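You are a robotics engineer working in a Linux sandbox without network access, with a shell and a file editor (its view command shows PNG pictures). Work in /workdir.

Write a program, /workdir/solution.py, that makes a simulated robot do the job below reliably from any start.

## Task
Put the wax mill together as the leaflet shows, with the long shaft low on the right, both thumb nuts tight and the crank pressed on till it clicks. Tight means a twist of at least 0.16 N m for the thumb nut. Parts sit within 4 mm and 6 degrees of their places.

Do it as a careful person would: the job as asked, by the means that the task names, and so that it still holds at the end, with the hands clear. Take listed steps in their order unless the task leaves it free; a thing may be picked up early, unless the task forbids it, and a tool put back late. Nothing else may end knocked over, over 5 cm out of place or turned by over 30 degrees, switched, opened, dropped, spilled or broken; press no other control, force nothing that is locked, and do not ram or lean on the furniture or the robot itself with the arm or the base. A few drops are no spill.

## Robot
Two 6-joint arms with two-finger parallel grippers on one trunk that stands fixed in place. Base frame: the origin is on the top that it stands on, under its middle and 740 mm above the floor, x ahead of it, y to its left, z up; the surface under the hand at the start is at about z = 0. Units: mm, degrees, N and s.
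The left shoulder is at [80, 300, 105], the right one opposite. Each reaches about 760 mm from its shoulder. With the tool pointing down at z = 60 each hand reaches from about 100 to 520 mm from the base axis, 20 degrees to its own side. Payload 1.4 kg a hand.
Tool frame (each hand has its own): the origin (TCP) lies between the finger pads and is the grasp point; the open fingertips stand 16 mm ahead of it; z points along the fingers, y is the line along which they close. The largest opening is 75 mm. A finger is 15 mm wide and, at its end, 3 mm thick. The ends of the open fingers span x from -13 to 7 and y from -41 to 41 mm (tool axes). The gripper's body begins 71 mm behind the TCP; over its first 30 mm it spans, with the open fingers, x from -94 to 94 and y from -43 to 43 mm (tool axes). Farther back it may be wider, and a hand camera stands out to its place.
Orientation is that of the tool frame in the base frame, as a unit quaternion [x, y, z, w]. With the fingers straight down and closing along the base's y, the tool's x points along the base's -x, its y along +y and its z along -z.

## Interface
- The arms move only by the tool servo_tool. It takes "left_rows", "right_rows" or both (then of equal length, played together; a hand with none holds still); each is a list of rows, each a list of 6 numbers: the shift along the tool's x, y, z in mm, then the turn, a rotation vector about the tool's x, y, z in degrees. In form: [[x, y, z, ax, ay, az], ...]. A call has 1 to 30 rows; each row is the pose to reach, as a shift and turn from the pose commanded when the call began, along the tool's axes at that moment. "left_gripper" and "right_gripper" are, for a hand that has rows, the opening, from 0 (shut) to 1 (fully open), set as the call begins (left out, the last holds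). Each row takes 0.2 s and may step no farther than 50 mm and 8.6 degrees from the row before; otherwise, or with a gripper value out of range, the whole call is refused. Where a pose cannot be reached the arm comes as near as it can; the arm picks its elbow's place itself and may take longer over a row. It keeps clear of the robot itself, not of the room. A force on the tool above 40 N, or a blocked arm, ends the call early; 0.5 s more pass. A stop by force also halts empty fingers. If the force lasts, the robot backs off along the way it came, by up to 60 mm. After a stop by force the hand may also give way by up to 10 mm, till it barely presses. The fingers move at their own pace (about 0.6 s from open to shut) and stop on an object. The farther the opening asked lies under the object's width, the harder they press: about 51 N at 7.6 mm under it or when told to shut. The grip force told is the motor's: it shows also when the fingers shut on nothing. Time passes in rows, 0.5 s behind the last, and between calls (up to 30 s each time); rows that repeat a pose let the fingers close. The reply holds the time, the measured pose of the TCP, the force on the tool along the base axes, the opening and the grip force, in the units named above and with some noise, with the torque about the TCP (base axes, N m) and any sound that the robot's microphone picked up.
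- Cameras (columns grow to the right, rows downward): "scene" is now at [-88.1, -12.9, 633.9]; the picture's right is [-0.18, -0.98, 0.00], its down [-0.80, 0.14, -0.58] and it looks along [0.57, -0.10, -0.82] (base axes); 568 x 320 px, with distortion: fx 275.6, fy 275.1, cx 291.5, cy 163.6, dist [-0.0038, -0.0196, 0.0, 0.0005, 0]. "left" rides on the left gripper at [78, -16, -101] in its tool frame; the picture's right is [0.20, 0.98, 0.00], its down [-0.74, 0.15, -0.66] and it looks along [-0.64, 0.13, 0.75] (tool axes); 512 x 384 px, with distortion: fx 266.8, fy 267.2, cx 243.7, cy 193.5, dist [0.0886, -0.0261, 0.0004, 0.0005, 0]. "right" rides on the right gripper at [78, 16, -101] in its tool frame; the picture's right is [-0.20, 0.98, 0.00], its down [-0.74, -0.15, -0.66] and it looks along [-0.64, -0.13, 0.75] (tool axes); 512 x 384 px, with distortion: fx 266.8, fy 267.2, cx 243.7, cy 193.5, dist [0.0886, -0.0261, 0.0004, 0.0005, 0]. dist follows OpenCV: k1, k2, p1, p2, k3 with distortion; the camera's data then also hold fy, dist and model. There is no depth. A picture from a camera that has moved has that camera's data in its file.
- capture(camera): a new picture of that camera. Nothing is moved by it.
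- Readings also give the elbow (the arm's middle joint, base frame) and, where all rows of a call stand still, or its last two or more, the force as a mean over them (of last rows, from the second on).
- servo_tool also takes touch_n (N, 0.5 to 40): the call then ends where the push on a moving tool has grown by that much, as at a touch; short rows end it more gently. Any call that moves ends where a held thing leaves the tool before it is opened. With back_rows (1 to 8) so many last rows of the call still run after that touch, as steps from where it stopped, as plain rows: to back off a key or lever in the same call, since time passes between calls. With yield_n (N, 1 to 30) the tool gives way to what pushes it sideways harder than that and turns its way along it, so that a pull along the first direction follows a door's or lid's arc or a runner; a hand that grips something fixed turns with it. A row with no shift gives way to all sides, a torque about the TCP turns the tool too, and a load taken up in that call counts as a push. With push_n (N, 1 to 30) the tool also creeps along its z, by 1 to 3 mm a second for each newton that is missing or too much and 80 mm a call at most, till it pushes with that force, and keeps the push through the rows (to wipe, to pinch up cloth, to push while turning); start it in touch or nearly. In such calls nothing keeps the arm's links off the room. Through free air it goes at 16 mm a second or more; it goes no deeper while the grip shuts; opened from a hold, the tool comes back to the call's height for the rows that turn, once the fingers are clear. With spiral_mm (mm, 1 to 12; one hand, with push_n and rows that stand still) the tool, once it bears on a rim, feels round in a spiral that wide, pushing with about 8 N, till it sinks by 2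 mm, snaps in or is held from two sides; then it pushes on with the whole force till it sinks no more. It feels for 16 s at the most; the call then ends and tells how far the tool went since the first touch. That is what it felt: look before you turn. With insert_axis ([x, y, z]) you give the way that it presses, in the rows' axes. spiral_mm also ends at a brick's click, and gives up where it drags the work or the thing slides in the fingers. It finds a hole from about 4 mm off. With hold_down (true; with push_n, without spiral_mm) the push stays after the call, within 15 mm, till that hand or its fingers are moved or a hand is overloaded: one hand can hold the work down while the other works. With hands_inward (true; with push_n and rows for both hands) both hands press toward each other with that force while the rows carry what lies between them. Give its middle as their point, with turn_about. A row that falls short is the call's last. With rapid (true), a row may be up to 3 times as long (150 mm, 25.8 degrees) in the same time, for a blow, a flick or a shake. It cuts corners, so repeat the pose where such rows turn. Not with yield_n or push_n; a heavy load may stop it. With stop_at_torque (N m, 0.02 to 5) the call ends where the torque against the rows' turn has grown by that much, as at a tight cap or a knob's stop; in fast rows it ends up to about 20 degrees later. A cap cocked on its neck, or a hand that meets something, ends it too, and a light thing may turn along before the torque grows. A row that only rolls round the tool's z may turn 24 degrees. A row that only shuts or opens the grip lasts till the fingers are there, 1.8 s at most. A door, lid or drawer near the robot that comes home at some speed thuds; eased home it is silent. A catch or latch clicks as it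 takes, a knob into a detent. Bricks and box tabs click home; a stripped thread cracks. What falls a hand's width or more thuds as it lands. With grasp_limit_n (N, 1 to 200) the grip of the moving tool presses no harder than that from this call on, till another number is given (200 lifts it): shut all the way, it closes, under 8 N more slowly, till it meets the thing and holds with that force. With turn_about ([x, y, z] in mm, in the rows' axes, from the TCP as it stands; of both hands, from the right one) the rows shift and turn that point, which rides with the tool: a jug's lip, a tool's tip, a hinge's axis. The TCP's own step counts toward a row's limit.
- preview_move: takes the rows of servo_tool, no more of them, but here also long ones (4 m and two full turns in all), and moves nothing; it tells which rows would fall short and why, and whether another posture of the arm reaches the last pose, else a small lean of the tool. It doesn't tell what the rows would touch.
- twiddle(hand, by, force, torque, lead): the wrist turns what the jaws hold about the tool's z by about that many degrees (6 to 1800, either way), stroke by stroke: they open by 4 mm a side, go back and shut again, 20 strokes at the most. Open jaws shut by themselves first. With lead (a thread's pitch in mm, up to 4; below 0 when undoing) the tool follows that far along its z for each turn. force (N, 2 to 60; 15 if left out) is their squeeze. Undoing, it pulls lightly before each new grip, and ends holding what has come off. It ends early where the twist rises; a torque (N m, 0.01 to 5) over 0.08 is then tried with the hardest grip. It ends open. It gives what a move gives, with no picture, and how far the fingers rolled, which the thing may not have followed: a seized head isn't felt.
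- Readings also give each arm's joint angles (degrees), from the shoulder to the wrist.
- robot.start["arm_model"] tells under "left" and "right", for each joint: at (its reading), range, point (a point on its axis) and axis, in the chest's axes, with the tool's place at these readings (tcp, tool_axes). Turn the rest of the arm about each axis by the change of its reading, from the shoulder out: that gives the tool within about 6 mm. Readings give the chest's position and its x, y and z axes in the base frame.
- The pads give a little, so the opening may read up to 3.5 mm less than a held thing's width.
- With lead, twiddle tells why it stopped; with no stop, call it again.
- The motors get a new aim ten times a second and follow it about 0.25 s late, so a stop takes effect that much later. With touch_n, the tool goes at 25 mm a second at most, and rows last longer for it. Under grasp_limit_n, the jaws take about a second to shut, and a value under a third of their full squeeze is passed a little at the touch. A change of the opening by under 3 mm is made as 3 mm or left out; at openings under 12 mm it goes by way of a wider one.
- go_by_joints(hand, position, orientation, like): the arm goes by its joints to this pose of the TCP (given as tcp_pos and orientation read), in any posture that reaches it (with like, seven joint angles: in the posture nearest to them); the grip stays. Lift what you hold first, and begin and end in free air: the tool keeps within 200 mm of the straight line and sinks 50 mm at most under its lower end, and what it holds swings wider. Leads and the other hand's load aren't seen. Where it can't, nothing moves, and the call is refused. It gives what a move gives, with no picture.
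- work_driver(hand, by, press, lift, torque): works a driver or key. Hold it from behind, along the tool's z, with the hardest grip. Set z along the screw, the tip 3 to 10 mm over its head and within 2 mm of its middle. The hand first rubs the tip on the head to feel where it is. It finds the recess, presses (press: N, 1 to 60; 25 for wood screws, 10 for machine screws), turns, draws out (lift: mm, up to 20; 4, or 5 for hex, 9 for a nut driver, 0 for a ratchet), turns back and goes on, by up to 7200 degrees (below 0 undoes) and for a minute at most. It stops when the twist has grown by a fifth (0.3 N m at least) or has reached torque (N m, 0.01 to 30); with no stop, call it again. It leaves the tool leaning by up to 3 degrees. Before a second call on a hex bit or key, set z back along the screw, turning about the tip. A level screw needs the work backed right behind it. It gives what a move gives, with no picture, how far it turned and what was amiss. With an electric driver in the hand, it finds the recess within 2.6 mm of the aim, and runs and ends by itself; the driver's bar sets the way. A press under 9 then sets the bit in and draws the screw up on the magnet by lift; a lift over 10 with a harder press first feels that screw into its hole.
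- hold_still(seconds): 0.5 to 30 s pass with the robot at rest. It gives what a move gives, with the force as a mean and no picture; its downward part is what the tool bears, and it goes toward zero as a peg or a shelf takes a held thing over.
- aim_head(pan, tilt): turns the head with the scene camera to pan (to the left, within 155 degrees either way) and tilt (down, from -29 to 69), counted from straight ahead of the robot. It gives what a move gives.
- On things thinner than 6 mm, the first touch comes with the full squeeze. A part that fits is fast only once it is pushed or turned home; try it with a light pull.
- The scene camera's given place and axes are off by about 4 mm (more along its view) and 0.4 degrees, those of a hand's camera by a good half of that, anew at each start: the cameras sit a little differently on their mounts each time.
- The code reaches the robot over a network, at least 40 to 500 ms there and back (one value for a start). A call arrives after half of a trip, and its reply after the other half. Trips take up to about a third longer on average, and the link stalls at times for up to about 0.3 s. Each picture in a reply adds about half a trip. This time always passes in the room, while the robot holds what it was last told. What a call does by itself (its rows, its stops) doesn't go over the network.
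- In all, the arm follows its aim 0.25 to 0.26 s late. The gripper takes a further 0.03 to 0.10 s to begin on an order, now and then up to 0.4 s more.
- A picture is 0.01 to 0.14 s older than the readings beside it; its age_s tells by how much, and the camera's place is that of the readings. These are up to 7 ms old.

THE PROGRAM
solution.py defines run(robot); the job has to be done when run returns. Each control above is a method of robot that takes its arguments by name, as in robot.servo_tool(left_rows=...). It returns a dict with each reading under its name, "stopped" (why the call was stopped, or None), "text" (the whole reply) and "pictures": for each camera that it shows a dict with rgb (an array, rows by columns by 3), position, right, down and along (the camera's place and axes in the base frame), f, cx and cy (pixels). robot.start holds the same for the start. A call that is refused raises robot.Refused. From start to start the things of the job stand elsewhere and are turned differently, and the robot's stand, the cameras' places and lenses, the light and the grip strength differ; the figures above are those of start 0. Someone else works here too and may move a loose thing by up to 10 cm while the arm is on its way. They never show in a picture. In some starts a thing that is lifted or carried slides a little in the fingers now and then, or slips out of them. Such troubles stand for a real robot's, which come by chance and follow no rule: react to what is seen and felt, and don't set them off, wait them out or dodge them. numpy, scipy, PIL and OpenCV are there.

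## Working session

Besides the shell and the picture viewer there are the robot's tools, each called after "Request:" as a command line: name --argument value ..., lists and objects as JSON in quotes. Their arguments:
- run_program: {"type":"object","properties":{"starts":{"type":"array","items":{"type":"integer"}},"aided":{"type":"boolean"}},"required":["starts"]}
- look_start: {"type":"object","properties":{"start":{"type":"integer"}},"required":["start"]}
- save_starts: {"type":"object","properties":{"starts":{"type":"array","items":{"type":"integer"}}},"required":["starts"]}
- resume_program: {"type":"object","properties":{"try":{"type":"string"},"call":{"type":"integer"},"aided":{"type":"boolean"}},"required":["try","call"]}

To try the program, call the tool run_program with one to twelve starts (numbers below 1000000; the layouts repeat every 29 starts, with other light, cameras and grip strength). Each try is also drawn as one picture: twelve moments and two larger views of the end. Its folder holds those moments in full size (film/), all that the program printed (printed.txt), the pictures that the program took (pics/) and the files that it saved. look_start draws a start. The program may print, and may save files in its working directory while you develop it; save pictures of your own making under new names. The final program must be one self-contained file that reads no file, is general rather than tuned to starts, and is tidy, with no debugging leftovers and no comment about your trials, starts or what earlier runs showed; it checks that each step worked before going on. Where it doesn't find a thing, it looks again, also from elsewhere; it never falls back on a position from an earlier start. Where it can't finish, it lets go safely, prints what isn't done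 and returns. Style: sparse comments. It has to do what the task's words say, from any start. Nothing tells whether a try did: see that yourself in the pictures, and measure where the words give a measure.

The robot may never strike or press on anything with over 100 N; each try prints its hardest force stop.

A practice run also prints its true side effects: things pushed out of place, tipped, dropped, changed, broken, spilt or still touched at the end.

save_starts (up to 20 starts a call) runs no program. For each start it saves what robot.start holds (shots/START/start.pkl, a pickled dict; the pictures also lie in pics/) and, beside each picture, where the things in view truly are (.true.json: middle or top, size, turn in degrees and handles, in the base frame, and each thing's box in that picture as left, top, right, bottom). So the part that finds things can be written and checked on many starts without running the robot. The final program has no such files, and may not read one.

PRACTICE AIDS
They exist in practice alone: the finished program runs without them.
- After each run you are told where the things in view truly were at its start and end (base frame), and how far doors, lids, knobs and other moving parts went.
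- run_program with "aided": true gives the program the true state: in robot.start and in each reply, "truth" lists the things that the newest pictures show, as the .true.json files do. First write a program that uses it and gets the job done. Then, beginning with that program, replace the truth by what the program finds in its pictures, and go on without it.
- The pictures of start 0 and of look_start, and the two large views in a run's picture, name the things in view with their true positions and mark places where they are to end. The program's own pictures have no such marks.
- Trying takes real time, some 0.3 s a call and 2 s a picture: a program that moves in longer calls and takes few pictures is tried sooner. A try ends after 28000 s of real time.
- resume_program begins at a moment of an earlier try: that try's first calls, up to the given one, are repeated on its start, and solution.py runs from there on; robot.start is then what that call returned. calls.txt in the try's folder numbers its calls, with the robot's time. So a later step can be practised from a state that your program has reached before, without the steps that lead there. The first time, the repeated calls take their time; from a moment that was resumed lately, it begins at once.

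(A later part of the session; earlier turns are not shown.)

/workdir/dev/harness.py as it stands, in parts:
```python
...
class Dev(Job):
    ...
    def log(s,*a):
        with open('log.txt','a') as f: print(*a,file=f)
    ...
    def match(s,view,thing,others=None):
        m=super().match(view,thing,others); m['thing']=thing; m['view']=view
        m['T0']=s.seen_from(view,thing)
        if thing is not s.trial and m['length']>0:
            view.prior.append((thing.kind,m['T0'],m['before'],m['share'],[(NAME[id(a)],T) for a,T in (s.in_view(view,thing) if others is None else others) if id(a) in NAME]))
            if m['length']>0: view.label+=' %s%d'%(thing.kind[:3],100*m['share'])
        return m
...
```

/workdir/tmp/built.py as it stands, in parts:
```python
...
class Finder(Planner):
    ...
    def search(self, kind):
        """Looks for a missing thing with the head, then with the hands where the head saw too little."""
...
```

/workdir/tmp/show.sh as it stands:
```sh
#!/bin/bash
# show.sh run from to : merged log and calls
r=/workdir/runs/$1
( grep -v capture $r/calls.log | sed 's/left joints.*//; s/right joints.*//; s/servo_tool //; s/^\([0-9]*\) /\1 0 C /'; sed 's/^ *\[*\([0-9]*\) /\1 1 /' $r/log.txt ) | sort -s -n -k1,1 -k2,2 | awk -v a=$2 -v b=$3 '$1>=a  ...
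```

Request:
run_program --starts '[29,31,32,33,34,36,38,47,48,64,41,77]' --aided true

```text
start 29: the program ran to its end; ended at 1266 s after 577 calls; force stops 0; side effects: none; picture: runs/024_start29/film.png
truly, at the start (base frame, mm): copper trough middle [485.0, 151.0, 23.0], turned 81.0 degrees; long shaft roller middle [268.0, 225.0, 30.0], turned 90.0 degrees; short shaft roller middle [358.0, 240.0, 30.0], turned -90.0 degrees; bearing block middle [258.0, -195.0, 15.0], turned -16.0 degrees; bearing block middle [189.0, 30.0, 15.0], turned 56.0 degrees; bridge plate middle [447.0, -315.0, 14.0], turned 89.0 degrees; feed board middle [451.0, -98.0, 6.0], turned -106.0 degrees; thumb nut middle [344.0, -466.0, 9.0], turned -66.0 degrees; mill crank middle [311.0, -293.0, 13.0], turned -27.0 degrees; leaflet middle [634.0, -271.0, 133.0], turned -95.0 degrees
truly, at the end (base frame, mm): long shaft roller middle [348.0, -65.0, 90.0], turned -180.0 degrees; short shaft roller middle [348.0, -51.0, 134.0], turned 0.0 degrees; bridge plate middle [348.0, -50.0, 186.0], turned 91.0 degrees; feed board middle [281.0, -50.0, 108.0], turned -90.0 degrees; thumb nut middle [372.0, 21.0, 189.0], turned -21.0 degrees; thumb nut middle [324.0, -121.0, 189.0], turned -67.0 degrees; mill crank middle [347.0, -182.0, 61.0], turned 180.0 degrees; leaflet middle [634.0, -271.0, 133.0], turned -95.0 degrees
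[26 87s] no watcher for trough
[338 736s] stroke h179.6 firm 0.33 angle 97 M -0.23 g40 True
[343 746s] slow stroke h179.5 firm 0.33 angle 5 M -0.22 g41 True
[440 1014s] stroke h180.1 firm 0.33 angle 12 M -0.16 g40 True
[443 1020s] slow stroke h180.1 firm 0.33 angle 11 M -0.16 g39 True
  ! 542 heard: snap
[576 1260s] hung 97 -> -2
[577 1266s] end 12:56 15:07 cpu 269

start 31: the program ran to its end; ended at 1346 s after 629 calls; force stops 0; side effects: none; picture: runs/024_start31/film.png
truly, at the start (base frame, mm): copper trough middle [484.0, 143.0, 23.0], turned 6.0 degrees; long shaft roller middle [268.0, 325.0, 30.0], turned 90.0 degrees; short shaft roller middle [358.0, 340.0, 30.0], turned -90.0 degrees; bearing block middle [461.0, -35.0, 15.0], turned 8.0 degrees; bearing block middle [163.0, -45.0, 15.0], turned 34.0 degrees; bridge plate middle [440.0, -223.0, 14.0], turned 84.0 degrees; feed board middle [207.0, 85.0, 6.0], turned -114.0 degrees; thumb nut middle [159.0, -271.0, 9.0], turned 71.0 degrees; mill crank middle [276.0, -176.0, 13.0], turned 24.0 degrees; leaflet middle [631.0, -143.0, 133.0], turned -89.0 degrees
truly, at the end (base frame, mm): long shaft roller middle [348.0, 36.0, 90.0], turned -180.0 degrees; short shaft roller middle [348.0, 50.0, 134.0], turned 0.0 degrees; bearing block middle [348.0, -21.0, 157.0], turned 90.0 degrees; bridge plate middle [347.0, 50.0, 186.0], turned 90.0 degrees; feed board middle [280.0, 51.0, 108.0], turned -90.0 degrees; thumb nut middle [372.0, 121.0, 189.0], turned 147.0 degrees; thumb nut middle [324.0, -21.0, 189.0], turned -153.0 degrees; mill crank middle [348.0, -81.0, 61.0], turned 0.0 degrees
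[382 817s] stroke h180.4 firm 0.33 angle 97 M -0.31 g40 True
[387 827s] slow stroke h180.0 firm 0.33 angle 5 M -0.16 g40 True
[479 1074s] stroke h180.6 firm 0.33 angle 89 M -0.13 g43 True
[484 1083s] slow stroke h180.2 firm 0.33 angle 1 M -0.24 g43 True
  ! 591 heard: snap
[628 1338s] hung 80 -> 1
[629 1346s] end 12:56 15:12 cpu 323

start 32: the program ran to its end; ended at 1486 s after 874 calls; force stops 2, the hardest at 45 N; side effects: none; picture: runs/024_start32/film.png
truly, at the start (base frame, mm): copper trough middle [492.0, 251.0, 23.0], turned 75.0 degrees; long shaft roller middle [268.0, 225.0, 30.0], turned 90.0 degrees; short shaft roller middle [358.0, 240.0, 30.0], turned -90.0 degrees; bearing block middle [381.0, -185.0, 15.0], turned 69.0 degrees; bearing block middle [328.0, -411.0, 15.0], turned -141.0 degrees; bridge plate middle [170.0, -144.0, 14.0], turned 88.0 degrees; feed board middle [527.0, -36.0, 6.0], turned -149.0 degrees; thumb nut middle [160.0, -480.0, 9.0], turned -176.0 degrees; mill crank middle [374.0, -288.0, 13.0], turned 39.0 degrees; leaflet middle [624.0, -404.0, 133.0], turned -97.0 degrees
truly, at the end (base frame, mm): long shaft roller middle [348.0, -64.0, 90.0], turned 180.0 degrees; short shaft roller middle [348.0, -50.0, 134.0], turned 0.0 degrees; bearing block middle [348.0, -121.0, 157.0], turned -90.0 degrees; bridge plate middle [348.0, -50.0, 186.0], turned 90.0 degrees; feed board middle [281.0, -50.0, 108.0], turned -90.0 degrees; thumb nut middle [372.0, 21.0, 189.0], turned -115.0 degrees; thumb nut middle [324.0, -121.0, 189.0], turned -81.0 degrees; mill crank middle [347.0, -181.0, 61.0], turned 180.0 degrees; leaflet middle [624.0, -404.0, 133.0], turned -97.0 degrees
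[42 110s] no watcher for trough
[393 688s] stroke h180.4 firm 0.33 angle 84 M -0.06 g50 True
[398 696s] slow stroke h180.1 firm 0.33 angle 1 M -0.26 g50 True
[496 927s] stroke h180.6 firm 0.33 angle 93 M -0.18 g50 True
[501 934s] slow stroke h180.3 firm 0.33 angle -0 M 0.00 g50 True
  ! 634 stopped in row 2 (right hand): the force on the tool passed its limit at 45 N (the readings are from after the
[637 1127s] TROUBLE the crank did not click ['press_on']
  ! 638 heard: pop
  ! 725 stopped in row 3 (right hand): the force on the tool passed its limit at 42 N (the readings are from after the
[728 1266s] TROUBLE the crank did not click ['press_on']
  ! 818 heard: snap
[873 1481s] hung 96 -> -4
[874 1486s] end 12:57 15:26 cpu 463

start 33: the program ran to its end; ended at 1388 s after 678 calls; force stops 0; side effects: none; picture: runs/024_start33/film.png
truly, at the start (base frame, mm): copper trough middle [508.0, 247.0, 23.0], turned -29.0 degrees; long shaft roller middle [268.0, 225.0, 30.0], turned 90.0 degrees; short shaft roller middle [358.0, 240.0, 30.0], turned -90.0 degrees; bearing block middle [375.0, -251.0, 15.0], turned -15.0 degrees; bearing block middle [203.0, -109.0, 15.0], turned 14.0 degrees; bridge plate middle [366.0, -523.0, 14.0], turned -139.0 degrees; feed board middle [522.0, -37.0, 6.0], turned 85.0 degrees; thumb nut middle [140.0, -292.0, 9.0], turned -115.0 degrees; mill crank middle [308.0, -350.0, 13.0], turned 3.0 degrees; leaflet middle [593.0, -388.0, 133.0], turned -94.0 degrees
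truly, at the end (base frame, mm): copper trough middle [347.0, -50.0, 35.0], turned -90.0 degrees; long shaft roller middle [348.0, -64.0, 90.0], turned -180.0 degrees; short shaft roller middle [348.0, -51.0, 134.0], turned 0.0 degrees; bearing block middle [348.0, -121.0, 157.0], turned -90.0 degrees; bridge plate middle [347.0, -50.0, 186.0], turned -90.0 degrees; feed board middle [281.0, -51.0, 108.0], turned 90.0 degrees; thumb nut middle [372.0, 21.0, 189.0], turned 44.0 degrees; thumb nut middle [324.0, -121.0, 189.0], turned 37.0 degrees; mill crank middle [348.0, -181.0, 61.0], turned 0.0 degrees; leaflet middle [593.0, -388.0, 133.0], turned -94.0 degrees
  ! 27 stopped in row 9 (left hand): the held thing left the tool; the commanded pose is now the measured one
[27 78s] TROUBLE the trough slipped out of the fingers ['travel', 'run_free', 'play', 'call']
[79 186s] TROUBLE the long has slid in the fingers ['bring', 'bring', 'align']
  ! 83 stopped in row 7 (left hand): the force on the tool changed by as much as was asked; the commanded pose now li
[409 860s] stroke h180.1 firm 0.33 angle 12 M -0.21 g39 True
[412 866s] slow stroke h180.1 firm 0.33 angle 10 M -0.25 g41 True
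[508 1113s] stroke h180.6 firm 0.33 angle 90 M -0.14 g44 True
[513 1121s] slow stroke h180.2 firm 0.33 angle -0 M -0.11 g44 True
  ! 644 heard: snap
[677 1383s] hung 94 -> 0
[678 1388s] end 12:55 15:17 cpu 347

start 34: the program ran to its end; ended at 1181 s after 636 calls; force stops 0; side effects: none; picture: runs/024_start34/film.png
truly, at the start (base frame, mm): copper trough middle [508.0, 269.0, 23.0], turned 20.0 degrees; long shaft roller middle [268.0, 325.0, 30.0], turned 90.0 degrees; short shaft roller middle [358.0, 340.0, 30.0], turned -90.0 degrees; bearing block middle [179.0, -143.0, 15.0], turned -147.0 degrees; bearing block middle [352.0, -87.0, 15.0], turned -50.0 degrees; bridge plate middle [453.0, -223.0, 14.0], turned -91.0 degrees; feed board middle [473.0, 104.0, 6.0], turned -110.0 degrees; thumb nut middle [180.0, -276.0, 9.0], turned -103.0 degrees; thumb nut middle [246.0, -364.0, 9.0], turned 162.0 degrees; mill crank middle [357.0, -265.0, 13.0], turned -3.0 degrees; leaflet middle [652.0, -191.0, 133.0], turned -89.0 degrees
truly, at the end (base frame, mm): long shaft roller middle [348.0, 35.0, 90.0], turned 180.0 degrees; short shaft roller middle [348.0, 49.0, 134.0], turned 0.0 degrees; bearing block middle [348.0, -21.0, 157.0], turned -90.0 degrees; bridge plate middle [347.0, 50.0, 186.0], turned -90.0 degrees; feed board middle [281.0, 50.0, 108.0], turned -90.0 degrees; thumb nut middle [372.0, 121.0, 189.0], turned -32.0 degrees; thumb nut middle [324.0, -21.0, 189.0], turned -118.0 degrees; mill crank middle [346.0, -81.0, 61.0], turned 180.0 degrees
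[22 66s] TROUBLE the trough is not where it was ['fetch', 'pick', 'stays', 'confirm']
[387 720s] stroke h180.2 firm 0.33 angle 98 M -0.32 g42 True
[392 730s] slow stroke h179.9 firm 0.33 angle 6 M -0.05 g41 True
[498 976s] stroke h180.2 firm 0.33 angle 13 M -0.24 g40 True
[501 982s] slow stroke h180.1 firm 0.33 angle 12 M -0.25 g40 True
  ! 591 heard: snap
[635 1175s] hung 88 -> -3
[636 1180s] end 12:57 15:00 cpu 316

start 36: the program ran to its end; ended at 1395 s after 808 calls; force stops 1, the hardest at 46 N; side effects: none; picture: runs/024_start36/film.png
truly, at the start (base frame, mm): copper trough middle [471.0, 348.0, 23.0], turned -3.0 degrees; long shaft roller middle [268.0, 325.0, 30.0], turned 90.0 degrees; short shaft roller middle [358.0, 340.0, 30.0], turned -90.0 degrees; bearing block middle [459.0, -8.0, 15.0], turned 73.0 degrees; bearing block middle [384.0, -283.0, 15.0], turned 91.0 degrees; bridge plate middle [490.0, -188.0, 14.0], turned -84.0 degrees; feed board middle [554.0, 130.0, 6.0], turned -21.0 degrees; thumb nut middle [299.0, -267.0, 9.0], turned -166.0 degrees; mill crank middle [259.0, -162.0, 13.0], turned 23.0 degrees; leaflet middle [658.0, -254.0, 133.0], turned -89.0 degrees
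truly, at the end (base frame, mm): copper trough middle [347.0, 51.0, 35.0], turned -90.0 degrees; long shaft roller middle [348.0, 35.0, 90.0], turned -180.0 degrees; short shaft roller middle [348.0, 50.0, 134.0], turned 0.0 degrees; bearing block middle [348.0, -21.0, 157.0], turned 90.0 degrees; bridge plate middle [347.0, 50.0, 186.0], turned -90.0 degrees; feed board middle [280.0, 50.0, 108.0], turned -90.0 degrees; thumb nut middle [372.0, 121.0, 189.0], turned -138.0 degrees; thumb nut middle [324.0, -21.0, 189.0], turned 164.0 degrees; mill crank middle [347.0, -81.0, 61.0], turned 180.0 degrees
[137 237s] TROUBLE the short could not be lined up ['bring', 'bring', 'align']
  ! 243 stopped in row 2 (right hand): the held thing left the tool; the commanded pose is now the measured one
[243 404s] TROUBLE the block slipped out of the fingers ['straight', 'run_free', 'play', 'call']
[408 745s] stroke h180.5 firm 0.33 angle 87 M -0.10 g41 True
[413 756s] slow stroke h180.2 firm 0.33 angle 24 M -0.20 g42 True
[516 991s] stroke h180.0 firm 0.33 angle 11 M -0.29 g38 True
[519 997s] slow stroke h179.9 firm 0.33 angle 10 M -0.27 g37 True
  ! 578 stopped in row 1 (right hand): the held thing left the tool; the commanded pose is now the measured one
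[578 1094s] TROUBLE the crank slipped out of the fingers ['travel', 'run_free', 'play', 'call']
  ! 681 stopped in row 2 (right hand): the force on the tool passed its limit at 46 N (the readings are from after the
[684 1223s] TROUBLE the crank did not click ['press_on']
  ! 753 heard: snap
[807 1391s] hung 64 -> -3
[808 1395s] end 12:56 15:20 cpu 418

start 38: the program ran to its end; ended at 1415 s after 774 calls; force stops 0; side effects: none; picture: runs/024_start38/film.png
truly, at the start (base frame, mm): copper trough middle [510.0, 120.0, 23.0], turned -29.0 degrees; long shaft roller middle [268.0, 225.0, 30.0], turned 90.0 degrees; short shaft roller middle [358.0, 240.0, 30.0], turned -90.0 degrees; bearing block middle [134.0, -179.0, 15.0], turned 162.0 degrees; bearing block middle [416.0, -220.0, 15.0], turned 72.0 degrees; bridge plate middle [418.0, -538.0, 14.0], turned -141.0 degrees; feed board middle [536.0, -27.0, 6.0], turned -15.0 degrees; thumb nut middle [357.0, -408.0, 9.0], turned -84.0 degrees; thumb nut middle [156.0, -447.0, 9.0], turned 12.0 degrees; mill crank middle [366.0, -316.0, 13.0], turned -9.0 degrees; leaflet middle [666.0, -338.0, 133.0], turned -92.0 degrees
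truly, at the end (base frame, mm): copper trough middle [347.0, -50.0, 35.0], turned -90.0 degrees; long shaft roller middle [348.0, -64.0, 90.0], turned 180.0 degrees; short shaft roller middle [348.0, -51.0, 134.0], turned 0.0 degrees; bearing block middle [348.0, -121.0, 157.0], turned 90.0 degrees; bridge plate middle [349.0, -50.0, 186.0], turned -90.0 degrees; feed board middle [281.0, -49.0, 108.0], turned 90.0 degrees; thumb nut middle [372.0, 21.0, 189.0], turned -45.0 degrees; thumb nut middle [324.0, -121.0, 189.0], turned 142.0 degrees; mill crank middle [348.0, -181.0, 61.0], turned 0.0 degrees
[28 80s] no watcher for trough
[83 159s] TROUBLE the long could not be lined up ['bring', 'bring', 'align']
[176 303s] TROUBLE the short could not be lined up ['bring', 'bring', 'align']
  ! 181 stopped in row 7 (left hand): the force on the tool changed by as much as was asked; the commanded pose now li
  ! 232 stopped in row 11 (left hand): the held thing left the tool; the commanded pose is now the measured one
[232 389s] TROUBLE the block slipped out of the fingers ['travel', 'run_free', 'play', 'call']
[478 865s] stroke h179.9 firm 0.33 angle 32 M -0.08 g39 True
[481 870s] slow stroke h179.8 firm 0.33 angle 0 M -0.30 g41 True
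  ! 494 stopped in row 6 (right hand): the held thing left the tool; the commanded pose is now the measured one
[494 891s] TROUBLE the nut slipped out of the fingers ['travel', 'run_free', 'play', 'call']
[596 1128s] stroke h180.1 firm 0.33 angle 14 M -0.10 g38 True
[599 1134s] slow stroke h180.2 firm 0.33 angle 13 M -0.25 g39 True
[607 1155s] TROUBLE the board is not where it was ['fetch', 'pick', 'stays', 'confirm']
  ! 730 heard: snap
[773 1410s] hung 94 -> -0
[774 1415s] end 12:57 15:19 cpu 410

start 47: the program ran to its end; ended at 1487 s after 633 calls; force stops 0; side effects: none; picture: runs/024_start47/film.png
truly, at the start (base frame, mm): copper trough middle [584.0, 216.0, 23.0], turned -150.0 degrees; long shaft roller middle [268.0, 325.0, 30.0], turned 90.0 degrees; short shaft roller middle [358.0, 340.0, 30.0], turned -90.0 degrees; bearing block middle [205.0, 141.0, 15.0], turned -97.0 degrees; bearing block middle [135.0, -463.0, 15.0], turned -117.0 degrees; bridge plate middle [441.0, -202.0, 14.0], turned -94.0 degrees; feed board middle [134.0, 29.0, 6.0], turned 98.0 degrees; thumb nut middle [84.0, -178.0, 9.0], turned -115.0 degrees; thumb nut middle [391.0, -426.0, 9.0], turned 123.0 degrees; mill crank middle [309.0, -233.0, 13.0], turned 3.0 degrees; leaflet middle [624.0, -239.0, 133.0], turned -98.0 degrees
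truly, at the end (base frame, mm): long shaft roller middle [348.0, 36.0, 90.0], turned -180.0 degrees; short shaft roller middle [348.0, 50.0, 134.0], turned 0.0 degrees; bearing block middle [348.0, -21.0, 157.0], turned -90.0 degrees; bridge plate middle [348.0, 50.0, 186.0], turned -90.0 degrees; feed board middle [280.0, 50.0, 108.0], turned 90.0 degrees; thumb nut middle [372.0, 121.0, 189.0], turned -12.0 degrees; thumb nut middle [324.0, -21.0, 189.0], turned 150.0 degrees; mill crank middle [347.0, -81.0, 61.0], turned 179.0 degrees; leaflet middle [624.0, -239.0, 133.0], turned -98.0 degrees
[30 95s] TROUBLE the trough has slid in the fingers ['bring', 'bring', 'align']
[47 149s] no watcher for trough
[275 588s] TROUBLE no grasp was found for the nut ['fetch', 'pick', 'plan', 'plan']
[275 588s] TROUBLE no grasp was found for the nut ['fetch', 'pick', 'plan', 'plan']
[275 588s] TROUBLE no grasp was found for the nut ['fetch', 'pick', 'plan', 'plan']
[383 942s] stroke h180.3 firm 0.33 angle 87 M -0.22 g50 True
[388 952s] slow stroke h180.0 firm 0.33 angle 1 M -0.30 g50 True
[483 1213s] stroke h180.6 firm 0.33 angle 88 M -0.27 g50 True
[488 1223s] slow stroke h180.3 firm 0.33 angle 2 M -0.21 g50 True
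  ! 599 heard: snap
[632 1481s] hung 81 -> -1
[633 1487s] end 12:55 15:18 cpu 392

start 48: the program ran to its end; ended at 1265 s after 661 calls; force stops 0; side effects: none; picture: runs/024_start48/film.png
truly, at the start (base frame, mm): copper trough middle [517.0, 244.0, 23.0], turned -104.0 degrees; long shaft roller middle [268.0, 275.0, 30.0], turned 90.0 degrees; short shaft roller middle [358.0, 290.0, 30.0], turned -90.0 degrees; bearing block middle [281.0, -294.0, 15.0], turned -108.0 degrees; bearing block middle [225.0, -16.0, 15.0], turned -145.0 degrees; bridge plate middle [469.0, -276.0, 14.0], turned 94.0 degrees; feed board middle [566.0, 65.0, 6.0], turned -97.0 degrees; thumb nut middle [358.0, -324.0, 9.0], turned 62.0 degrees; thumb nut middle [385.0, -522.0, 9.0], turned -175.0 degrees; mill crank middle [273.0, -171.0, 13.0], turned -21.0 degrees; leaflet middle [662.0, -299.0, 133.0], turned -90.0 degrees
truly, at the end (base frame, mm): long shaft roller middle [348.0, -15.0, 90.0], turned -180.0 degrees; short shaft roller middle [348.0, 0.0, 134.0], turned 0.0 degrees; bearing block middle [348.0, -71.0, 157.0], turned -90.0 degrees; bridge plate middle [348.0, 0.0, 186.0], turned 90.0 degrees; feed board middle [280.0, 1.0, 108.0], turned -90.0 degrees; thumb nut middle [372.0, 71.0, 189.0], turned -26.0 degrees; thumb nut middle [324.0, -71.0, 189.0], turned -121.0 degrees; mill crank middle [348.0, -132.0, 61.0], turned 174.0 degrees
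[402 755s] stroke h180.1 firm 0.33 angle 80 M -0.28 g40 True
[405 761s] slow stroke h179.9 firm 0.33 angle 1 M -0.18 g41 True
[500 999s] stroke h180.5 firm 0.33 angle 87 M -0.37 g41 True
[505 1008s] slow stroke h180.2 firm 0.33 angle 2 M -0.19 g41 True
[562 1110s] TROUBLE the crank is not where it was ['fetch', 'pick', 'stays', 'confirm']
  ! 626 heard: snap
[660 1258s] hung 99 -> -0
[661 1265s] end 12:55 15:03 cpu 327

start 64: the program ran to its end; ended at 1426 s after 656 calls; force stops 0; side effects: none; picture: runs/024_start64/film.png
truly, at the start (base frame, mm): copper trough middle [527.0, 144.0, 23.0], turned 20.0 degrees; long shaft roller middle [218.0, 175.0, 30.0], turned 90.0 degrees; short shaft roller middle [308.0, 190.0, 30.0], turned -90.0 degrees; bearing block middle [329.0, -242.0, 15.0], turned -128.0 degrees; bearing block middle [410.0, -182.0, 15.0], turned -69.0 degrees; bridge plate middle [317.0, -560.0, 14.0], turned 76.0 degrees; feed board middle [162.0, -109.0, 6.0], turned -100.0 degrees; thumb nut middle [71.0, -491.0, 9.0], turned 96.0 degrees; mill crank middle [330.0, -372.0, 13.0], turned 1.0 degrees; leaflet middle [602.0, -392.0, 133.0], turned -90.0 degrees
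truly, at the end (base frame, mm): long shaft roller middle [298.0, -114.0, 90.0], turned 180.0 degrees; short shaft roller middle [298.0, -100.0, 134.0], turned 0.0 degrees; bridge plate middle [297.0, -100.0, 186.0], turned -90.0 degrees; feed board middle [230.0, -100.0, 108.0], turned -90.0 degrees; thumb nut middle [322.0, -29.0, 189.0], turned 105.0 degrees; thumb nut middle [274.0, -171.0, 189.0], turned -115.0 degrees; mill crank middle [299.0, -231.0, 61.0], turned 0.0 degrees; leaflet middle [602.0, -392.0, 133.0], turned -90.0 degrees
[46 142s] missing ['nut']
[57 174s] no watcher for trough
[140 328s] no watcher for short
[397 873s] stroke h180.1 firm 0.33 angle 88 M -0.21 g38 True
[402 883s] slow stroke h179.8 firm 0.33 angle 1 M -0.23 g42 True
[526 1199s] stroke h180.6 firm 0.33 angle 88 M -0.28 g40 True
[531 1208s] slow stroke h180.2 firm 0.33 angle 2 M -0.19 g41 True
  ! 622 heard: snap
[655 1421s] hung 88 -> 1
[656 1426s] end 12:56 15:16 cpu 310

start 41: the program ran to its end; ended at 1482 s after 755 calls; force stops 1, the hardest at 43 N; side effects: none; picture: runs/024_start41/film.png
truly, at the start (base frame, mm): copper trough middle [486.0, 362.0, 23.0], turned 62.0 degrees; long shaft roller middle [218.0, 375.0, 30.0], turned 90.0 degrees; short shaft roller middle [308.0, 390.0, 30.0], turned -90.0 degrees; bearing block middle [185.0, -167.0, 15.0], turned -84.0 degrees; bearing block middle [286.0, -62.0, 15.0], turned 178.0 degrees; bridge plate middle [355.0, -341.0, 14.0], turned 8.0 degrees; feed board middle [471.0, 167.0, 6.0], turned -59.0 degrees; thumb nut middle [-17.0, -154.0, 9.0], turned -135.0 degrees; thumb nut middle [215.0, -330.0, 9.0], turned -28.0 degrees; mill crank middle [160.0, -84.0, 13.0], turned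 -5.0 degrees; leaflet middle [579.0, -185.0, 133.0], turned -92.0 degrees
truly, at the end (base frame, mm): copper trough middle [297.0, 101.0, 35.0], turned -90.0 degrees; long shaft roller middle [298.0, 85.0, 90.0], turned -180.0 degrees; short shaft roller middle [298.0, 100.0, 134.0], turned 0.0 degrees; bridge plate middle [298.0, 99.0, 186.0], turned -90.0 degrees; feed board middle [230.0, 99.0, 108.0], turned -90.0 degrees; thumb nut middle [322.0, 171.0, 189.0], turned -64.0 degrees; thumb nut middle [274.0, 29.0, 189.0], turned 94.0 degrees; mill crank middle [297.0, -31.0, 61.0], turned 180.0 degrees; leaflet middle [579.0, -185.0, 133.0], turned -92.0 degrees
[43 136s] no watcher for trough
  ! 142 stopped in row 7 (left hand): the force on the tool changed by as much as was asked; the commanded pose now li
  ! 379 stopped in row 5 (right hand): the force on the tool passed its limit at 43 N (the readings are from after the
[381 710s] TROUBLE the bridge has slid in the fingers ['set_in', 'insert', 'align']
[525 1041s] stroke h179.8 firm 0.33 angle 10 M -0.19 g39 True
[528 1047s] slow stroke h179.8 firm 0.33 angle 8 M -0.20 g38 True
[630 1283s] stroke h180.4 firm 0.33 angle 92 M -0.25 g39 True
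[635 1292s] slow stroke h180.1 firm 0.33 angle 1 M -0.22 g40 True
  ! 721 heard: snap
[754 1477s] hung 60 -> -1
[755 1482s] end 12:55 15:20 cpu 399

start 77: the program ran to its end; ended at 1670 s after 763 calls; force stops 0; side effects: none; picture: runs/024_start77/film.png
truly, at the start (base frame, mm): copper trough middle [517.0, 244.0, 23.0], turned -104.0 degrees; long shaft roller middle [268.0, 275.0, 30.0], turned 90.0 degrees; short shaft roller middle [358.0, 290.0, 30.0], turned -90.0 degrees; bearing block middle [281.0, -294.0, 15.0], turned -108.0 degrees; bearing block middle [225.0, -16.0, 15.0], turned -145.0 degrees; bridge plate middle [469.0, -276.0, 14.0], turned 94.0 degrees; feed board middle [566.0, 65.0, 6.0], turned -97.0 degrees; thumb nut middle [358.0, -324.0, 9.0], turned 62.0 degrees; thumb nut middle [385.0, -522.0, 9.0], turned -175.0 degrees; mill crank middle [273.0, -171.0, 13.0], turned -21.0 degrees; leaflet middle [662.0, -299.0, 133.0], turned -90.0 degrees
truly, at the end (base frame, mm): copper trough middle [347.0, 3.0, 35.0], turned -90.0 degrees; long shaft roller middle [348.0, -15.0, 90.0], turned 180.0 degrees; short shaft roller middle [348.0, -1.0, 134.0], turned 0.0 degrees; bearing block middle [348.0, -71.0, 157.0], turned -90.0 degrees; bridge plate middle [348.0, 0.0, 186.0], turned 90.0 degrees; feed board middle [281.0, -1.0, 108.0], turned -90.0 degrees; thumb nut middle [324.0, -71.0, 189.0], turned 94.0 degrees; mill crank middle [347.0, -132.0, 61.0], turned 179.0 degrees
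  ! 301 stopped in row 22 (left hand): the held thing left the tool; the commanded pose is now the measured one
[301 601s] TROUBLE the nut slipped out of the fingers ['travel', 'run_free', 'play', 'call']
  ! 326 stopped in row 21 (left hand): the held thing left the tool; the commanded pose is now the measured one
[326 658s] TROUBLE the nut slipped out of the fingers ['travel', 'run_free', 'play', 'call']
[436 954s] stroke h180.6 firm 0.33 angle 91 M -0.27 g41 True
[441 965s] slow stroke h180.3 firm 0.33 angle 13 M -0.28 g38 True
[578 1321s] stroke h180.2 firm 0.33 angle 12 M -0.21 g38 True
[581 1328s] slow stroke h180.3 firm 0.33 angle 11 M -0.29 g38 True
  ! 610 stopped in row 10 (left hand): the held thing left the tool; the commanded pose is now the measured one
[610 1390s] TROUBLE the board slipped out of the fingers ['travel', 'run_free', 'play', 'call']
  ! 727 heard: snap
[762 1664s] hung 94 -> -0
[763 1670s] end 12:57 15:26 cpu 401
```

```bash
cd /workdir && cat > tmp/t1.py <<'E'
from harness import *
import re
for r in sys.argv[1:]:
    ev=[]
    for l in open(f'runs/{r}/calls.log'):
        if 'stop_at_torque' in l:
            m=re.search(r'stopped in row (\d+)',l); ev.append((int(l.split()[0]),'S[%s/%s M%s]'%(m.group(1) if m else '-',re.search(r'rows=(\d+)',l).group(1),re.search(r'M\[.*?, .*?, (.*?)\]',l).group(1))))
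    for l in open(f'runs/{r}/log.txt'):
        m=re.match(r'\[(\d+) .*stroke h(\S+) firm (\S+) angle (\S+)',l)
        if m: ev.append((int(m.group(1))+.1,'a'+m.group(4)))
        m=re.match(r'\[(\d+) .*check nut.*TRUE \[.*? (\d+)\.\] yaw (\S+)',l)
        if m: ev.append((int(m.group(1)),'<z%s y%s>'%(m.group(2),m.group(3)[:-2])))
        m=re.match(r'\[(\d+) .*miss nut',l)
        if m: ev.append((int(m.group(1))+.2,'\n'))
    for seg in ' '.join(e for _,e in sorted(ev)).split('\n'): 
        if seg.strip(): print(r[9:],seg[-230:])
E
./py tmp/t1.py 024_start{29,31,32,33,34,36,38,48}
```

```text
29  <z194 y14> a100 a100 a100 <z193 y77> a99 a100 a99 <z192 y138> a100 a100 a100 <z191 y-155> a99 S[-/13 M0.05] a99 S[-/13 M0.09] a99 <z190 y-92> S[-/13 M0.09] a99 S[-/13 M0.07] a100 S[13/13 M-0.22] a97 <z189 y-22> S[4/20 M-0.21] a5 
29 4> a100 a100 a100 <z194 y-25> a100 a100 a100 <z193 y37> a100 a100 a100 <z192 y98> a100 a100 a100 <z191 y165> a100 a100 a100 <z190 y-134> a100 S[-/13 M0.07] a100 S[-/13 M0.27] a100 <z189 y-66> S[3/13 M-0.16] a12 S[7/20 M-0.15] a11 
31 <z195 y119> a99 a99 a99 <z194 y-178> a99 a99 a99 <z193 y-115> a99 a99 a99 <z192 y-52> a99 a99 a99 <z191 y13> a100 a99 a99 <z190 y75> a99 S[-/13 M0.02] a99 S[13/13 M-0.29] a97 <z189 y148> S[4/20 M-0.16] a5 
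31  <z195 y-179> a100 a100 a100 <z194 y-116> a101 a100 a100 <z193 y-55> a100 a100 a100 <z192 y6> a100 a100 a100 <z191 y67> a100 a100 a100 <z190 y129> a100 S[-/13 M0.07] a100 S[13/13 M-0.12] a89 <z189 y-154> S[3/20 M-0.23] a1 
32 <z195 y-141> a100 a100 a100 <z194 y-79> a100 a100 a100 <z193 y-16> a100 a100 a99 <z192 y45> a100 a100 a100 <z191 y106> a100 a100 a100 <z190 y167> a100 S[-/13 M0.1] a99 S[12/13 M-0.05] a84 <z189 y-116> S[3/20 M-0.25] a1 
32  <z195 y-108> a100 a99 a99 <z194 y-45> a100 a99 a100 <z193 y17> a100 a100 a100 <z192 y84> a99 a99 a100 <z191 y146> a99 a100 a99 <z190 y-152> a100 S[-/13 M0.04] a99 S[13/13 M-0.17] a93 <z189 y-81> S[3/20 M0.01] a-0 
33 <z195 y16> a99 a99 a100 <z194 y80> a99 a99 a99 <z193 y144> a100 a99 a100 <z192 y-153> a99 a99 a100 <z191 y-90> a100 a100 a99 <z190 y-27> a100 S[-/13 M0.13] a99 S[-/13 M0.29] a99 <z189 y44> S[3/13 M-0.21] a12 S[7/20 M-0.24] a10 
33  <z195 y10> a100 a100 a99 <z194 y74> a100 a100 a99 <z193 y137> a100 a100 a100 <z192 y-160> a100 a100 a99 <z191 y-98> a100 a100 a100 <z190 y-36> a100 S[-/13 M0.11] a99 S[13/13 M-0.13] a90 <z189 y37> S[2/20 M-0.11] a-0 
34 <z195 y-61> a99 a99 a99 <z194 y8> a99 a100 a99 <z193 y70> a99 a100 a100 <z192 y136> a99 a100 a100 <z191 y-162> a99 a99 a100 <z190 y-99> S[-/13 M0.09] a99 S[-/13 M0.08] a100 S[13/13 M-0.3] a98 <z189 y-32> S[4/20 M-0.06] a6 
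34 -141> a100 a100 a100 <z194 y-75> a100 a100 a100 <z193 y-13> a100 a99 a100 <z192 y48> a100 a100 a100 <z191 y111> a100 a100 a99 <z190 y176> a100 S[-/13 M0.08] a99 S[-/13 M0.25] a99 <z189 y-116> S[3/13 M-0.23] a13 S[7/20 M-0.24] a12 
36 <z195 y-165> a100 a100 a99 <z194 y-103> a99 a100 a99 <z193 y-41> a99 a99 a99 <z192 y22> a99 a99 a99 <z191 y84> a99 a99 a99 <z190 y146> a99 S[-/13 M0.09] a99 S[12/13 M-0.09] a87 <z189 y-138> S[12/20 M-0.19] a24 
36  <z195 y137> a99 a99 a100 <z194 y-158> a99 a99 a99 <z193 y-94> a99 a99 a99 <z192 y-32> a100 a99 a99 <z191 y30> a99 a99 a99 <z190 y92> a99 S[-/13 M0.07] a99 S[-/13 M0.24] a99 <z189 y164> S[3/13 M-0.28] a11 S[6/20 M-0.26] a10 
38 100 a100 <z194 y-3> a99 a100 a100 <z193 y64> a100 a100 a100 <z192 y126> a100 a100 a99 <z191 y-164> a100 a100 a100 <z190 y-93> S[-/13 M0.0] a100 S[-/13 M0.06] a100 S[-/13 M0.18] a99 <z189 y-27> S[5/13 M-0.08] a32 S[3/20 M-0.27] a0 
38  y114> a99 a100 a100 <z194 y176> a100 a100 a100 <z193 y-120> a100 a100 a100 <z192 y-54> a100 a100 a100 <z191 y15> a100 a99 a100 <z190 y78> a100 S[-/13 M0.08] a100 S[-/13 M0.24] a99 <z189 y145> S[3/13 M-0.1] a14 S[8/20 M-0.24] a13 
48 <z196 y37> a99 a99 a99 <z195 y100> a99 a99 a99 <z194 y163> a100 a99 a99 <z193 y-134> a99 a99 a99 <z191 y-73> a99 a99 a99 <z190 y-10> a99 S[-/13 M0.11] a99 S[-/13 M0.08] a99 <z189 y52> S[12/13 M-0.27] a80 S[3/20 M-0.17] a1 
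48  <z195 y-146> a100 a99 a99 <z194 y-84> a100 a99 a99 <z193 y-23> a99 a99 a99 <z192 y38> a100 a99 a100 <z191 y100> a100 a100 a99 <z190 y162> a99 S[-/13 M0.1] a99 S[12/13 M-0.36] a87 <z189 y-120> S[3/20 M-0.18] a2 
```

```bash
cd /workdir && bash tmp/show.sh 024_start32 585 642 "frame sh\|bridge sh\|track" | cut -c1-170
```

```text
585  1075s] held crank at [ 0.7 -95.6 89.3] miss [-0.6 0. -0.1] TRUE [ 28. -133. 95.] yaw 0.0 tilt 90 err [ 3.5 0.4 -0.4]
586  C 1077.8 right_rows=2 | [404.8, -192.3, 105.8] F[0.7, -3.0, -0.6] M[0.19, 0.07, 0.28] o24.5 g50
588  1078s] held crank at [ 0.8 -95.6 89.4] miss [-0.4 0. -0. ] TRUE [ 28. -133. 95.] yaw 0.0 tilt 90 err [ 3.7 0.4 -0.5]
589  C 1080.8 right_rows=3 | [404.3, -190.8, 105.5] F[0.3, -7.2, 2.9] M[0.21, 0.19, 0.44] o24.5 g50
591  1081s] held crank at [ 0.4 -94.7 89.6] miss [-0.2 0. 0.1] TRUE [ 28. -132. 95.] yaw 0.0 tilt 90 err [ 3.4 0.3 -0.5]
592  C 1083.8 right_rows=3 | [404.4, -190.0, 104.8] F[1.6, -10.2, 5.7] M[0.17, 0.38, 0.57] o24.5 g50
594  1084s] held crank at [ 0.6 -94.4 89.3] miss [-0.3 0. 0.2] TRUE [ 28. -132. 95.] yaw 0.0 tilt 90 err [ 3.6 0.7 -0.9]
595  C 1086.7 right_rows=3 | [404.5, -189.1, 104.3] F[2.2, -10.7, 8.2] M[0.12, 0.49, 0.55] o24.5 g50
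597  1087s] held crank at [ 0.9 -94. 89.2] miss [-0. 0. 0.1] TRUE [ 28. -132. 94.] yaw 0.0 tilt 90 err [ 4. 1.1 -0.4]
598  C 1089.8 right_rows=3 | [404.5, -188.7, 103.8] F[1.3, -15.2, 8.6] M[0.27, 0.53, 0.74] o24.8 g50
600  1090s] held crank at [ 1. -94.1 89.1] miss [-0.1 0. 0.2] TRUE [ 28. -131. 94.] yaw 0.0 tilt 90 err [ 4. -0.1 -0.4]
601  C 1092.8 right_rows=3 | [404.3, -187.9, 103.6] F[2.2, -15.7, 10.0] M[0.2, 0.49, 0.78] o24.8 g50
603  1093s] held crank at [ 1.1 -94. 89. ] miss [-0.3 0. 0.1] TRUE [ 29. -131. 94.] yaw 0.0 tilt 90 err [ 3.2 0.1 -0.6]
604  C 1096.3 right_rows=3 | [404.5, -187.3, 102.5] F[0.0, -17.3, 8.1] M[0.14, 0.53, 0.79] o24.8 g50
606  1096s] held crank at [ 1.1 -94.1 89. ] miss [-0.1 0. 0.3] TRUE [ 29. -131. 94.] yaw 0.0 tilt 90 err [ 3.4 0.1 -1. ]
607  C 1099.1 right_rows=3 | [404.5, -186.9, 101.7] F[1.9, -18.7, 10.8] M[0.2, 0.62, 0.9] o25.2 g50
609  1099s] held crank at [ 1.2 -94.2 89. ] miss [-0. 0. 0.4] TRUE [ 29. -131. 94.] yaw 0.0 tilt 90 err [ 3.6 0. -1.3]
610  C 1102.2 right_rows=3 | [404.7, -186.2, 100.6] F[-0.3, -18.9, 6.9] M[0.05, 0.45, 0.85] o25.6 g50
612  1102s] held crank at [ 1.6 -93.9 88.9] miss [-0. 0. 0.2] TRUE [ 29. -131. 93.] yaw 0.0 tilt 90 err [ 3.8 0.2 -0.9]
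613  C 1105.1 right_rows=3 | [404.7, -185.5, 99.7] F[2.0, -19.5, 8.1] M[0.05, 0.4, 0.81] o25.6 g50
615  1105s] held crank at [ 1.4 -94. 89.1] miss [ 0. -0. 0.4] TRUE [ 29. -131. 93.] yaw 0.0 tilt 90 err [ 3.8 0.2 -1.1]
616  C 1107.9 right_rows=3 | [404.7, -184.8, 99.4] F[1.0, -20.0, 6.6] M[-0.05, 0.39, 0.88] o25.9 g50
618  1108s] held crank at [ 1.4 -93.4 89.4] miss [ 0.1 -0. 0.4] TRUE [ 29. -130. 93.] yaw 0.0 tilt 90 err [ 3.9 -0.2 -1. ]
619  C 1110.7 right_rows=3 | [404.4, -183.7, 98.5] F[2.4, -21.4, 8.3] M[0.06, 0.43, 0.83] o25.9 g50
621  1111s] held crank at [ 1.5 -93.1 89.4] miss [ 0.2 -0. 0.3] TRUE [ 29. -130. 93.] yaw 0.0 tilt 90 err [ 3.9 0.1 -1.2]
622  C 1113.6 right_rows=3 | [404.4, -182.6, 98.5] F[-0.7, -23.0, 5.7] M[0.07, 0.25, 0.95] o25.9 g50
624  1114s] held crank at [ 1.3 -93.1 89.8] miss [ 0.1 -0. 0.4] TRUE [ 29. -130. 93.] yaw 0.0 tilt 90 err [ 3.8 0.1 -0.8]
625  C 1116.3 right_rows=3 | [404.3, -182.1, 97.7] F[1.4, -23.1, 9.2] M[0.06, 0.29, 0.96] o25.9 g50
627  1116s] held crank at [ 1.5 -93. 89.5] miss [ 0.2 -0. 0.1] TRUE [ 29. -130. 93.] yaw 0.0 tilt 90 err [ 3.8 0.1 -1.3]
628  C 1119.2 right_rows=3 | [404.2, -181.4, 97.3] F[-0.8, -26.1, 8.6] M[0.24, 0.36, 1.06] o26.3 g50
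630  1119s] held crank at [ 1.4 -93. 89.5] miss [ 0.2 -0. 0.2] TRUE [ 29. -130. 93.] yaw 0.0 tilt 90 err [ 3.7 0.1 -1.2]
631  C 1122.0 right_rows=3 | [403.7, -180.4, 97.7] F[0.6, -37.5, 10.7] M[2.03, 0.46, 1.92] o26.3 g50
633  1122s] held crank at [ 1.3 -93. 89.6] miss [ 0.3 -0. 0.3] TRUE [ 29. -130. 93.] yaw 0.0 tilt 90 err [ 3.7 0.1 -1. ]
634  C 1125.0 right_rows=3 | [405.0, -186.4, 98.4] F[0.4, -6.3, 4.5] M[0.14, 0.39, 0.61] o25.6 g50 stopped in row 2 (right hand): the force on the tool passed its limit a
636  1125s] held crank at [ 0.9 -93.3 90. ] miss [ 0.3 0. -0.1] TRUE [ 29. -130. 94.] yaw 0.0 tilt 90 err [ 3. -0.3 -0.7]
637  C 1127.4 right_rows=1 | [405.0, -186.3, 98.4] F[1.9, -7.5, 6.5] M[0.33, 0.63, 0.79] o25.6 g50
637  1127s] TROUBLE the crank did not click ['press_on']
638  C 1129.0 right_rows=5 | [400.3, -229.3, 103.5] F[-2.9, 1.9, -3.4] M[0.05, -0.01, -0.05] o24.8 g51 heard: pop
638  1129s] plan crank right w 26 pad [ 58.4 -40.9 -3. ] z [0.14, 0.5, -0.85] hop [ 319.4 -241.9]
639  C 1133.4 left_rows=17 | [283.1, 358.1, 322.8] F[1.1, -0.9, -0.2] M[-0.01, -0.07, 0.03] o74.9 g0
639  1133s] route crank low len 201 high 50 max 92 minx 319 t 0.2
640  C 1137.5 right_rows=17 | [309.3, -309.2, 70.3] F[2.1, 0.2, -1.1] M[-0.03, 0.02, 0.03] o24.8 g50
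641  1138s] held crank at [ -42.2 -204.6 14. ] miss [-48.3 0. -30.4] TRUE [ -49. -234. 55.] yaw -60.0 tilt 31 err [ 5.2 0.7 -3.5]
642  C 1139.7 right_rows=3 touch_n=20 | [310.8, -309.2, 59.9] F[0.8, 1.1, -0.5] M[-0.05, 0.06, 0.04] o24.8 g50
```

```bash
cd /workdir; ls runs | sed 's/_start.*//' | uniq -c | tr '\n' ' '; bash tmp/show.sh 024_start33 400 414 "frame sh\|bridge sh\|track" | cut -c1-170;  bash tmp/show.sh 024_start33 504 515 "frame sh\|bridge sh\|track" | cut -c1-170
```

```text
      1 002       1 003       1 004       1 005       1 006       1 007       2 008       2 009       2 010       1 011       6 012       1 013       1 014      12 015       1 016       1 017       2 018      12 019       1 021       1 022      12 023      12 024 400  C 837.4 left_rows=1 grasp_limit_n=45 left_gripper=0.0 | [372.4, 32.4, 196.0] F[-2.5, 5.4, 0.5] M[-0.31, -0.16, -0.08] o28.2 g45
401  C 840.8 left_rows=13 stop_at_torque=0.33 | [374.2, 35.0, 200.8] F[1.7, -1.7, 0.2] M[-0.02, 0.32, 0.13] o28.2 g45
401  841s] stroke h180.8 firm 0.33 angle 99 M 0.12 g45 False
402  C 845.0 left_rows=17 left_gripper=0.59 | [372.1, 32.7, 196.2] F[-2.3, 4.2, -2.3] M[-0.06, -0.02, -0.07] o44.2 g0
403  C 846.4 left_rows=1 grasp_limit_n=45 left_gripper=0.0 | [372.5, 32.7, 196.4] F[-1.2, 2.4, -0.1] M[-0.01, -0.01, 0.0] o28.8 g44
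404  C 850.6 left_rows=13 stop_at_torque=0.33 | [374.3, 35.0, 200.7] F[-3.2, 1.6, -0.1] M[-0.04, -0.06, 0.29] o28.2 g40
404  851s] stroke h180.5 firm 0.33 angle 99 M 0.31 g40 False
405  C 854.8 left_rows=17 left_gripper=0.59 | [372.7, 30.8, 195.8] F[-1.5, 3.9, -2.7] M[0.0, -0.04, -0.03] o44.2 g0
407  855s] check nut [True, None] [-0.6 -0.1 0.6 0.1 0.1 -0. ] TRUE [ 24. 71. 189.] yaw 44.0 tilt 0 err [ 2. -0.6 0. ]
408  C 858.2 left_rows=1 grasp_limit_n=45 left_gripper=0.0 | [372.4, 32.7, 196.2] F[-2.1, 2.5, 0.4] M[-0.27, -0.17, -0.04] o28.8 g42
409  C 859.7 left_rows=13 stop_at_torque=0.33 | [374.2, 32.7, 194.9] F[-0.8, 2.7, 0.5] M[-0.1, -0.14, -0.21] o28.2 g39 stopped in row 3 (left hand): the torque grew by th
409  860s] stroke h180.1 firm 0.33 angle 12 M -0.21 g39 True
410  C 861.9 left_rows=6 left_gripper=0.59 | [370.9, 32.4, 194.9] F[-2.4, 4.3, -3.4] M[-0.02, 0.01, -0.04] o44.2 g0
411  C 863.5 left_rows=1 grasp_limit_n=45 left_gripper=0.0 | [371.6, 33.1, 195.1] F[-0.3, 0.2, 0.6] M[0.08, 0.04, 0.0] o29.0 g44
412  C 866.0 left_rows=20 stop_at_torque=0.33 | [372.3, 33.3, 193.8] F[-1.2, 3.1, 0.4] M[-0.19, -0.18, -0.24] o28.2 g41 stopped in row 7 (left hand): the torque grew by t
412  866s] slow stroke h180.1 firm 0.33 angle 10 M -0.25 g41 True
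413  C 867.0 left_rows=1 | [372.3, 33.3, 193.8] F[-1.4, 2.7, 0.4] M[-0.14, -0.15, -0.16] o28.2 g40
414  C 868.2 left_rows=1 left_gripper=0.51 | [372.6, 33.4, 193.8] F[-2.1, 1.4, -1.4] M[0.04, -0.02, -0.07] o38.2 g0
504  C 1100.1 right_rows=1 grasp_limit_n=45 right_gripper=0.0 | [323.8, -123.7, 208.0] F[-2.5, 0.0, 0.1] M[-0.02, -0.15, -0.05] o28.8 g42
505  C 1103.5 right_rows=13 stop_at_torque=0.33 | [318.7, -117.9, 204.3] F[1.0, -0.4, 1.0] M[-0.06, 0.05, 0.11] o28.8 g43
505  1104s] stroke h180.9 firm 0.33 angle 99 M 0.11 g43 False
506  C 1107.7 right_rows=17 right_gripper=0.59 | [325.5, -122.6, 207.5] F[-2.7, -0.6, -2.9] M[0.06, 0.0, -0.01] o43.8 g0
507  C 1109.1 right_rows=1 grasp_limit_n=45 right_gripper=0.0 | [323.7, -122.9, 207.6] F[-0.7, 1.4, -0.3] M[-0.01, 0.06, -0.02] o28.2 g44
508  C 1112.8 right_rows=13 stop_at_torque=0.33 | [319.2, -119.0, 204.0] F[1.2, 2.2, 3.1] M[-0.07, 0.06, -0.13] o28.2 g44 stopped in row 13 (right hand): the torque grew 
508  1113s] stroke h180.6 firm 0.33 angle 90 M -0.14 g44 True
509  C 1117.0 right_rows=16 right_gripper=0.59 | [323.0, -124.7, 204.7] F[-3.3, -0.3, -3.1] M[-0.07, -0.05, -0.08] o44.2 g0
511  1117s] check nut [True, None] [-0.1 -0.8 0.7 0.1 0. -0. ] TRUE [-24. -71. 189.] yaw 37.0 tilt 0 err [-1.1 -0.2 0.3]
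512  C 1120.2 right_rows=1 grasp_limit_n=45 right_gripper=0.0 | [323.0, -124.4, 204.8] F[0.4, 0.7, 1.1] M[0.0, 0.07, 0.05] o28.3 g44
513  C 1121.4 right_rows=20 stop_at_torque=0.33 | [323.1, -124.4, 204.8] F[-1.3, 0.5, 0.3] M[0.12, -0.2, -0.11] o28.3 g44 stopped in row 2 (right hand): the torque grew b
513  1121s] slow stroke h180.2 firm 0.33 angle -0 M -0.11 g44 True
514  C 1122.4 right_rows=1 | [323.1, -124.5, 204.8] F[-1.9, -0.1, 0.4] M[0.05, -0.02, -0.02] o28.3 g45
515  C 1123.6 right_rows=1 right_gripper=0.51 | [323.0, -124.4, 204.7] F[-0.8, 0.0, -0.2] M[0.0, -0.02, -0.03] o38.2 g0
```

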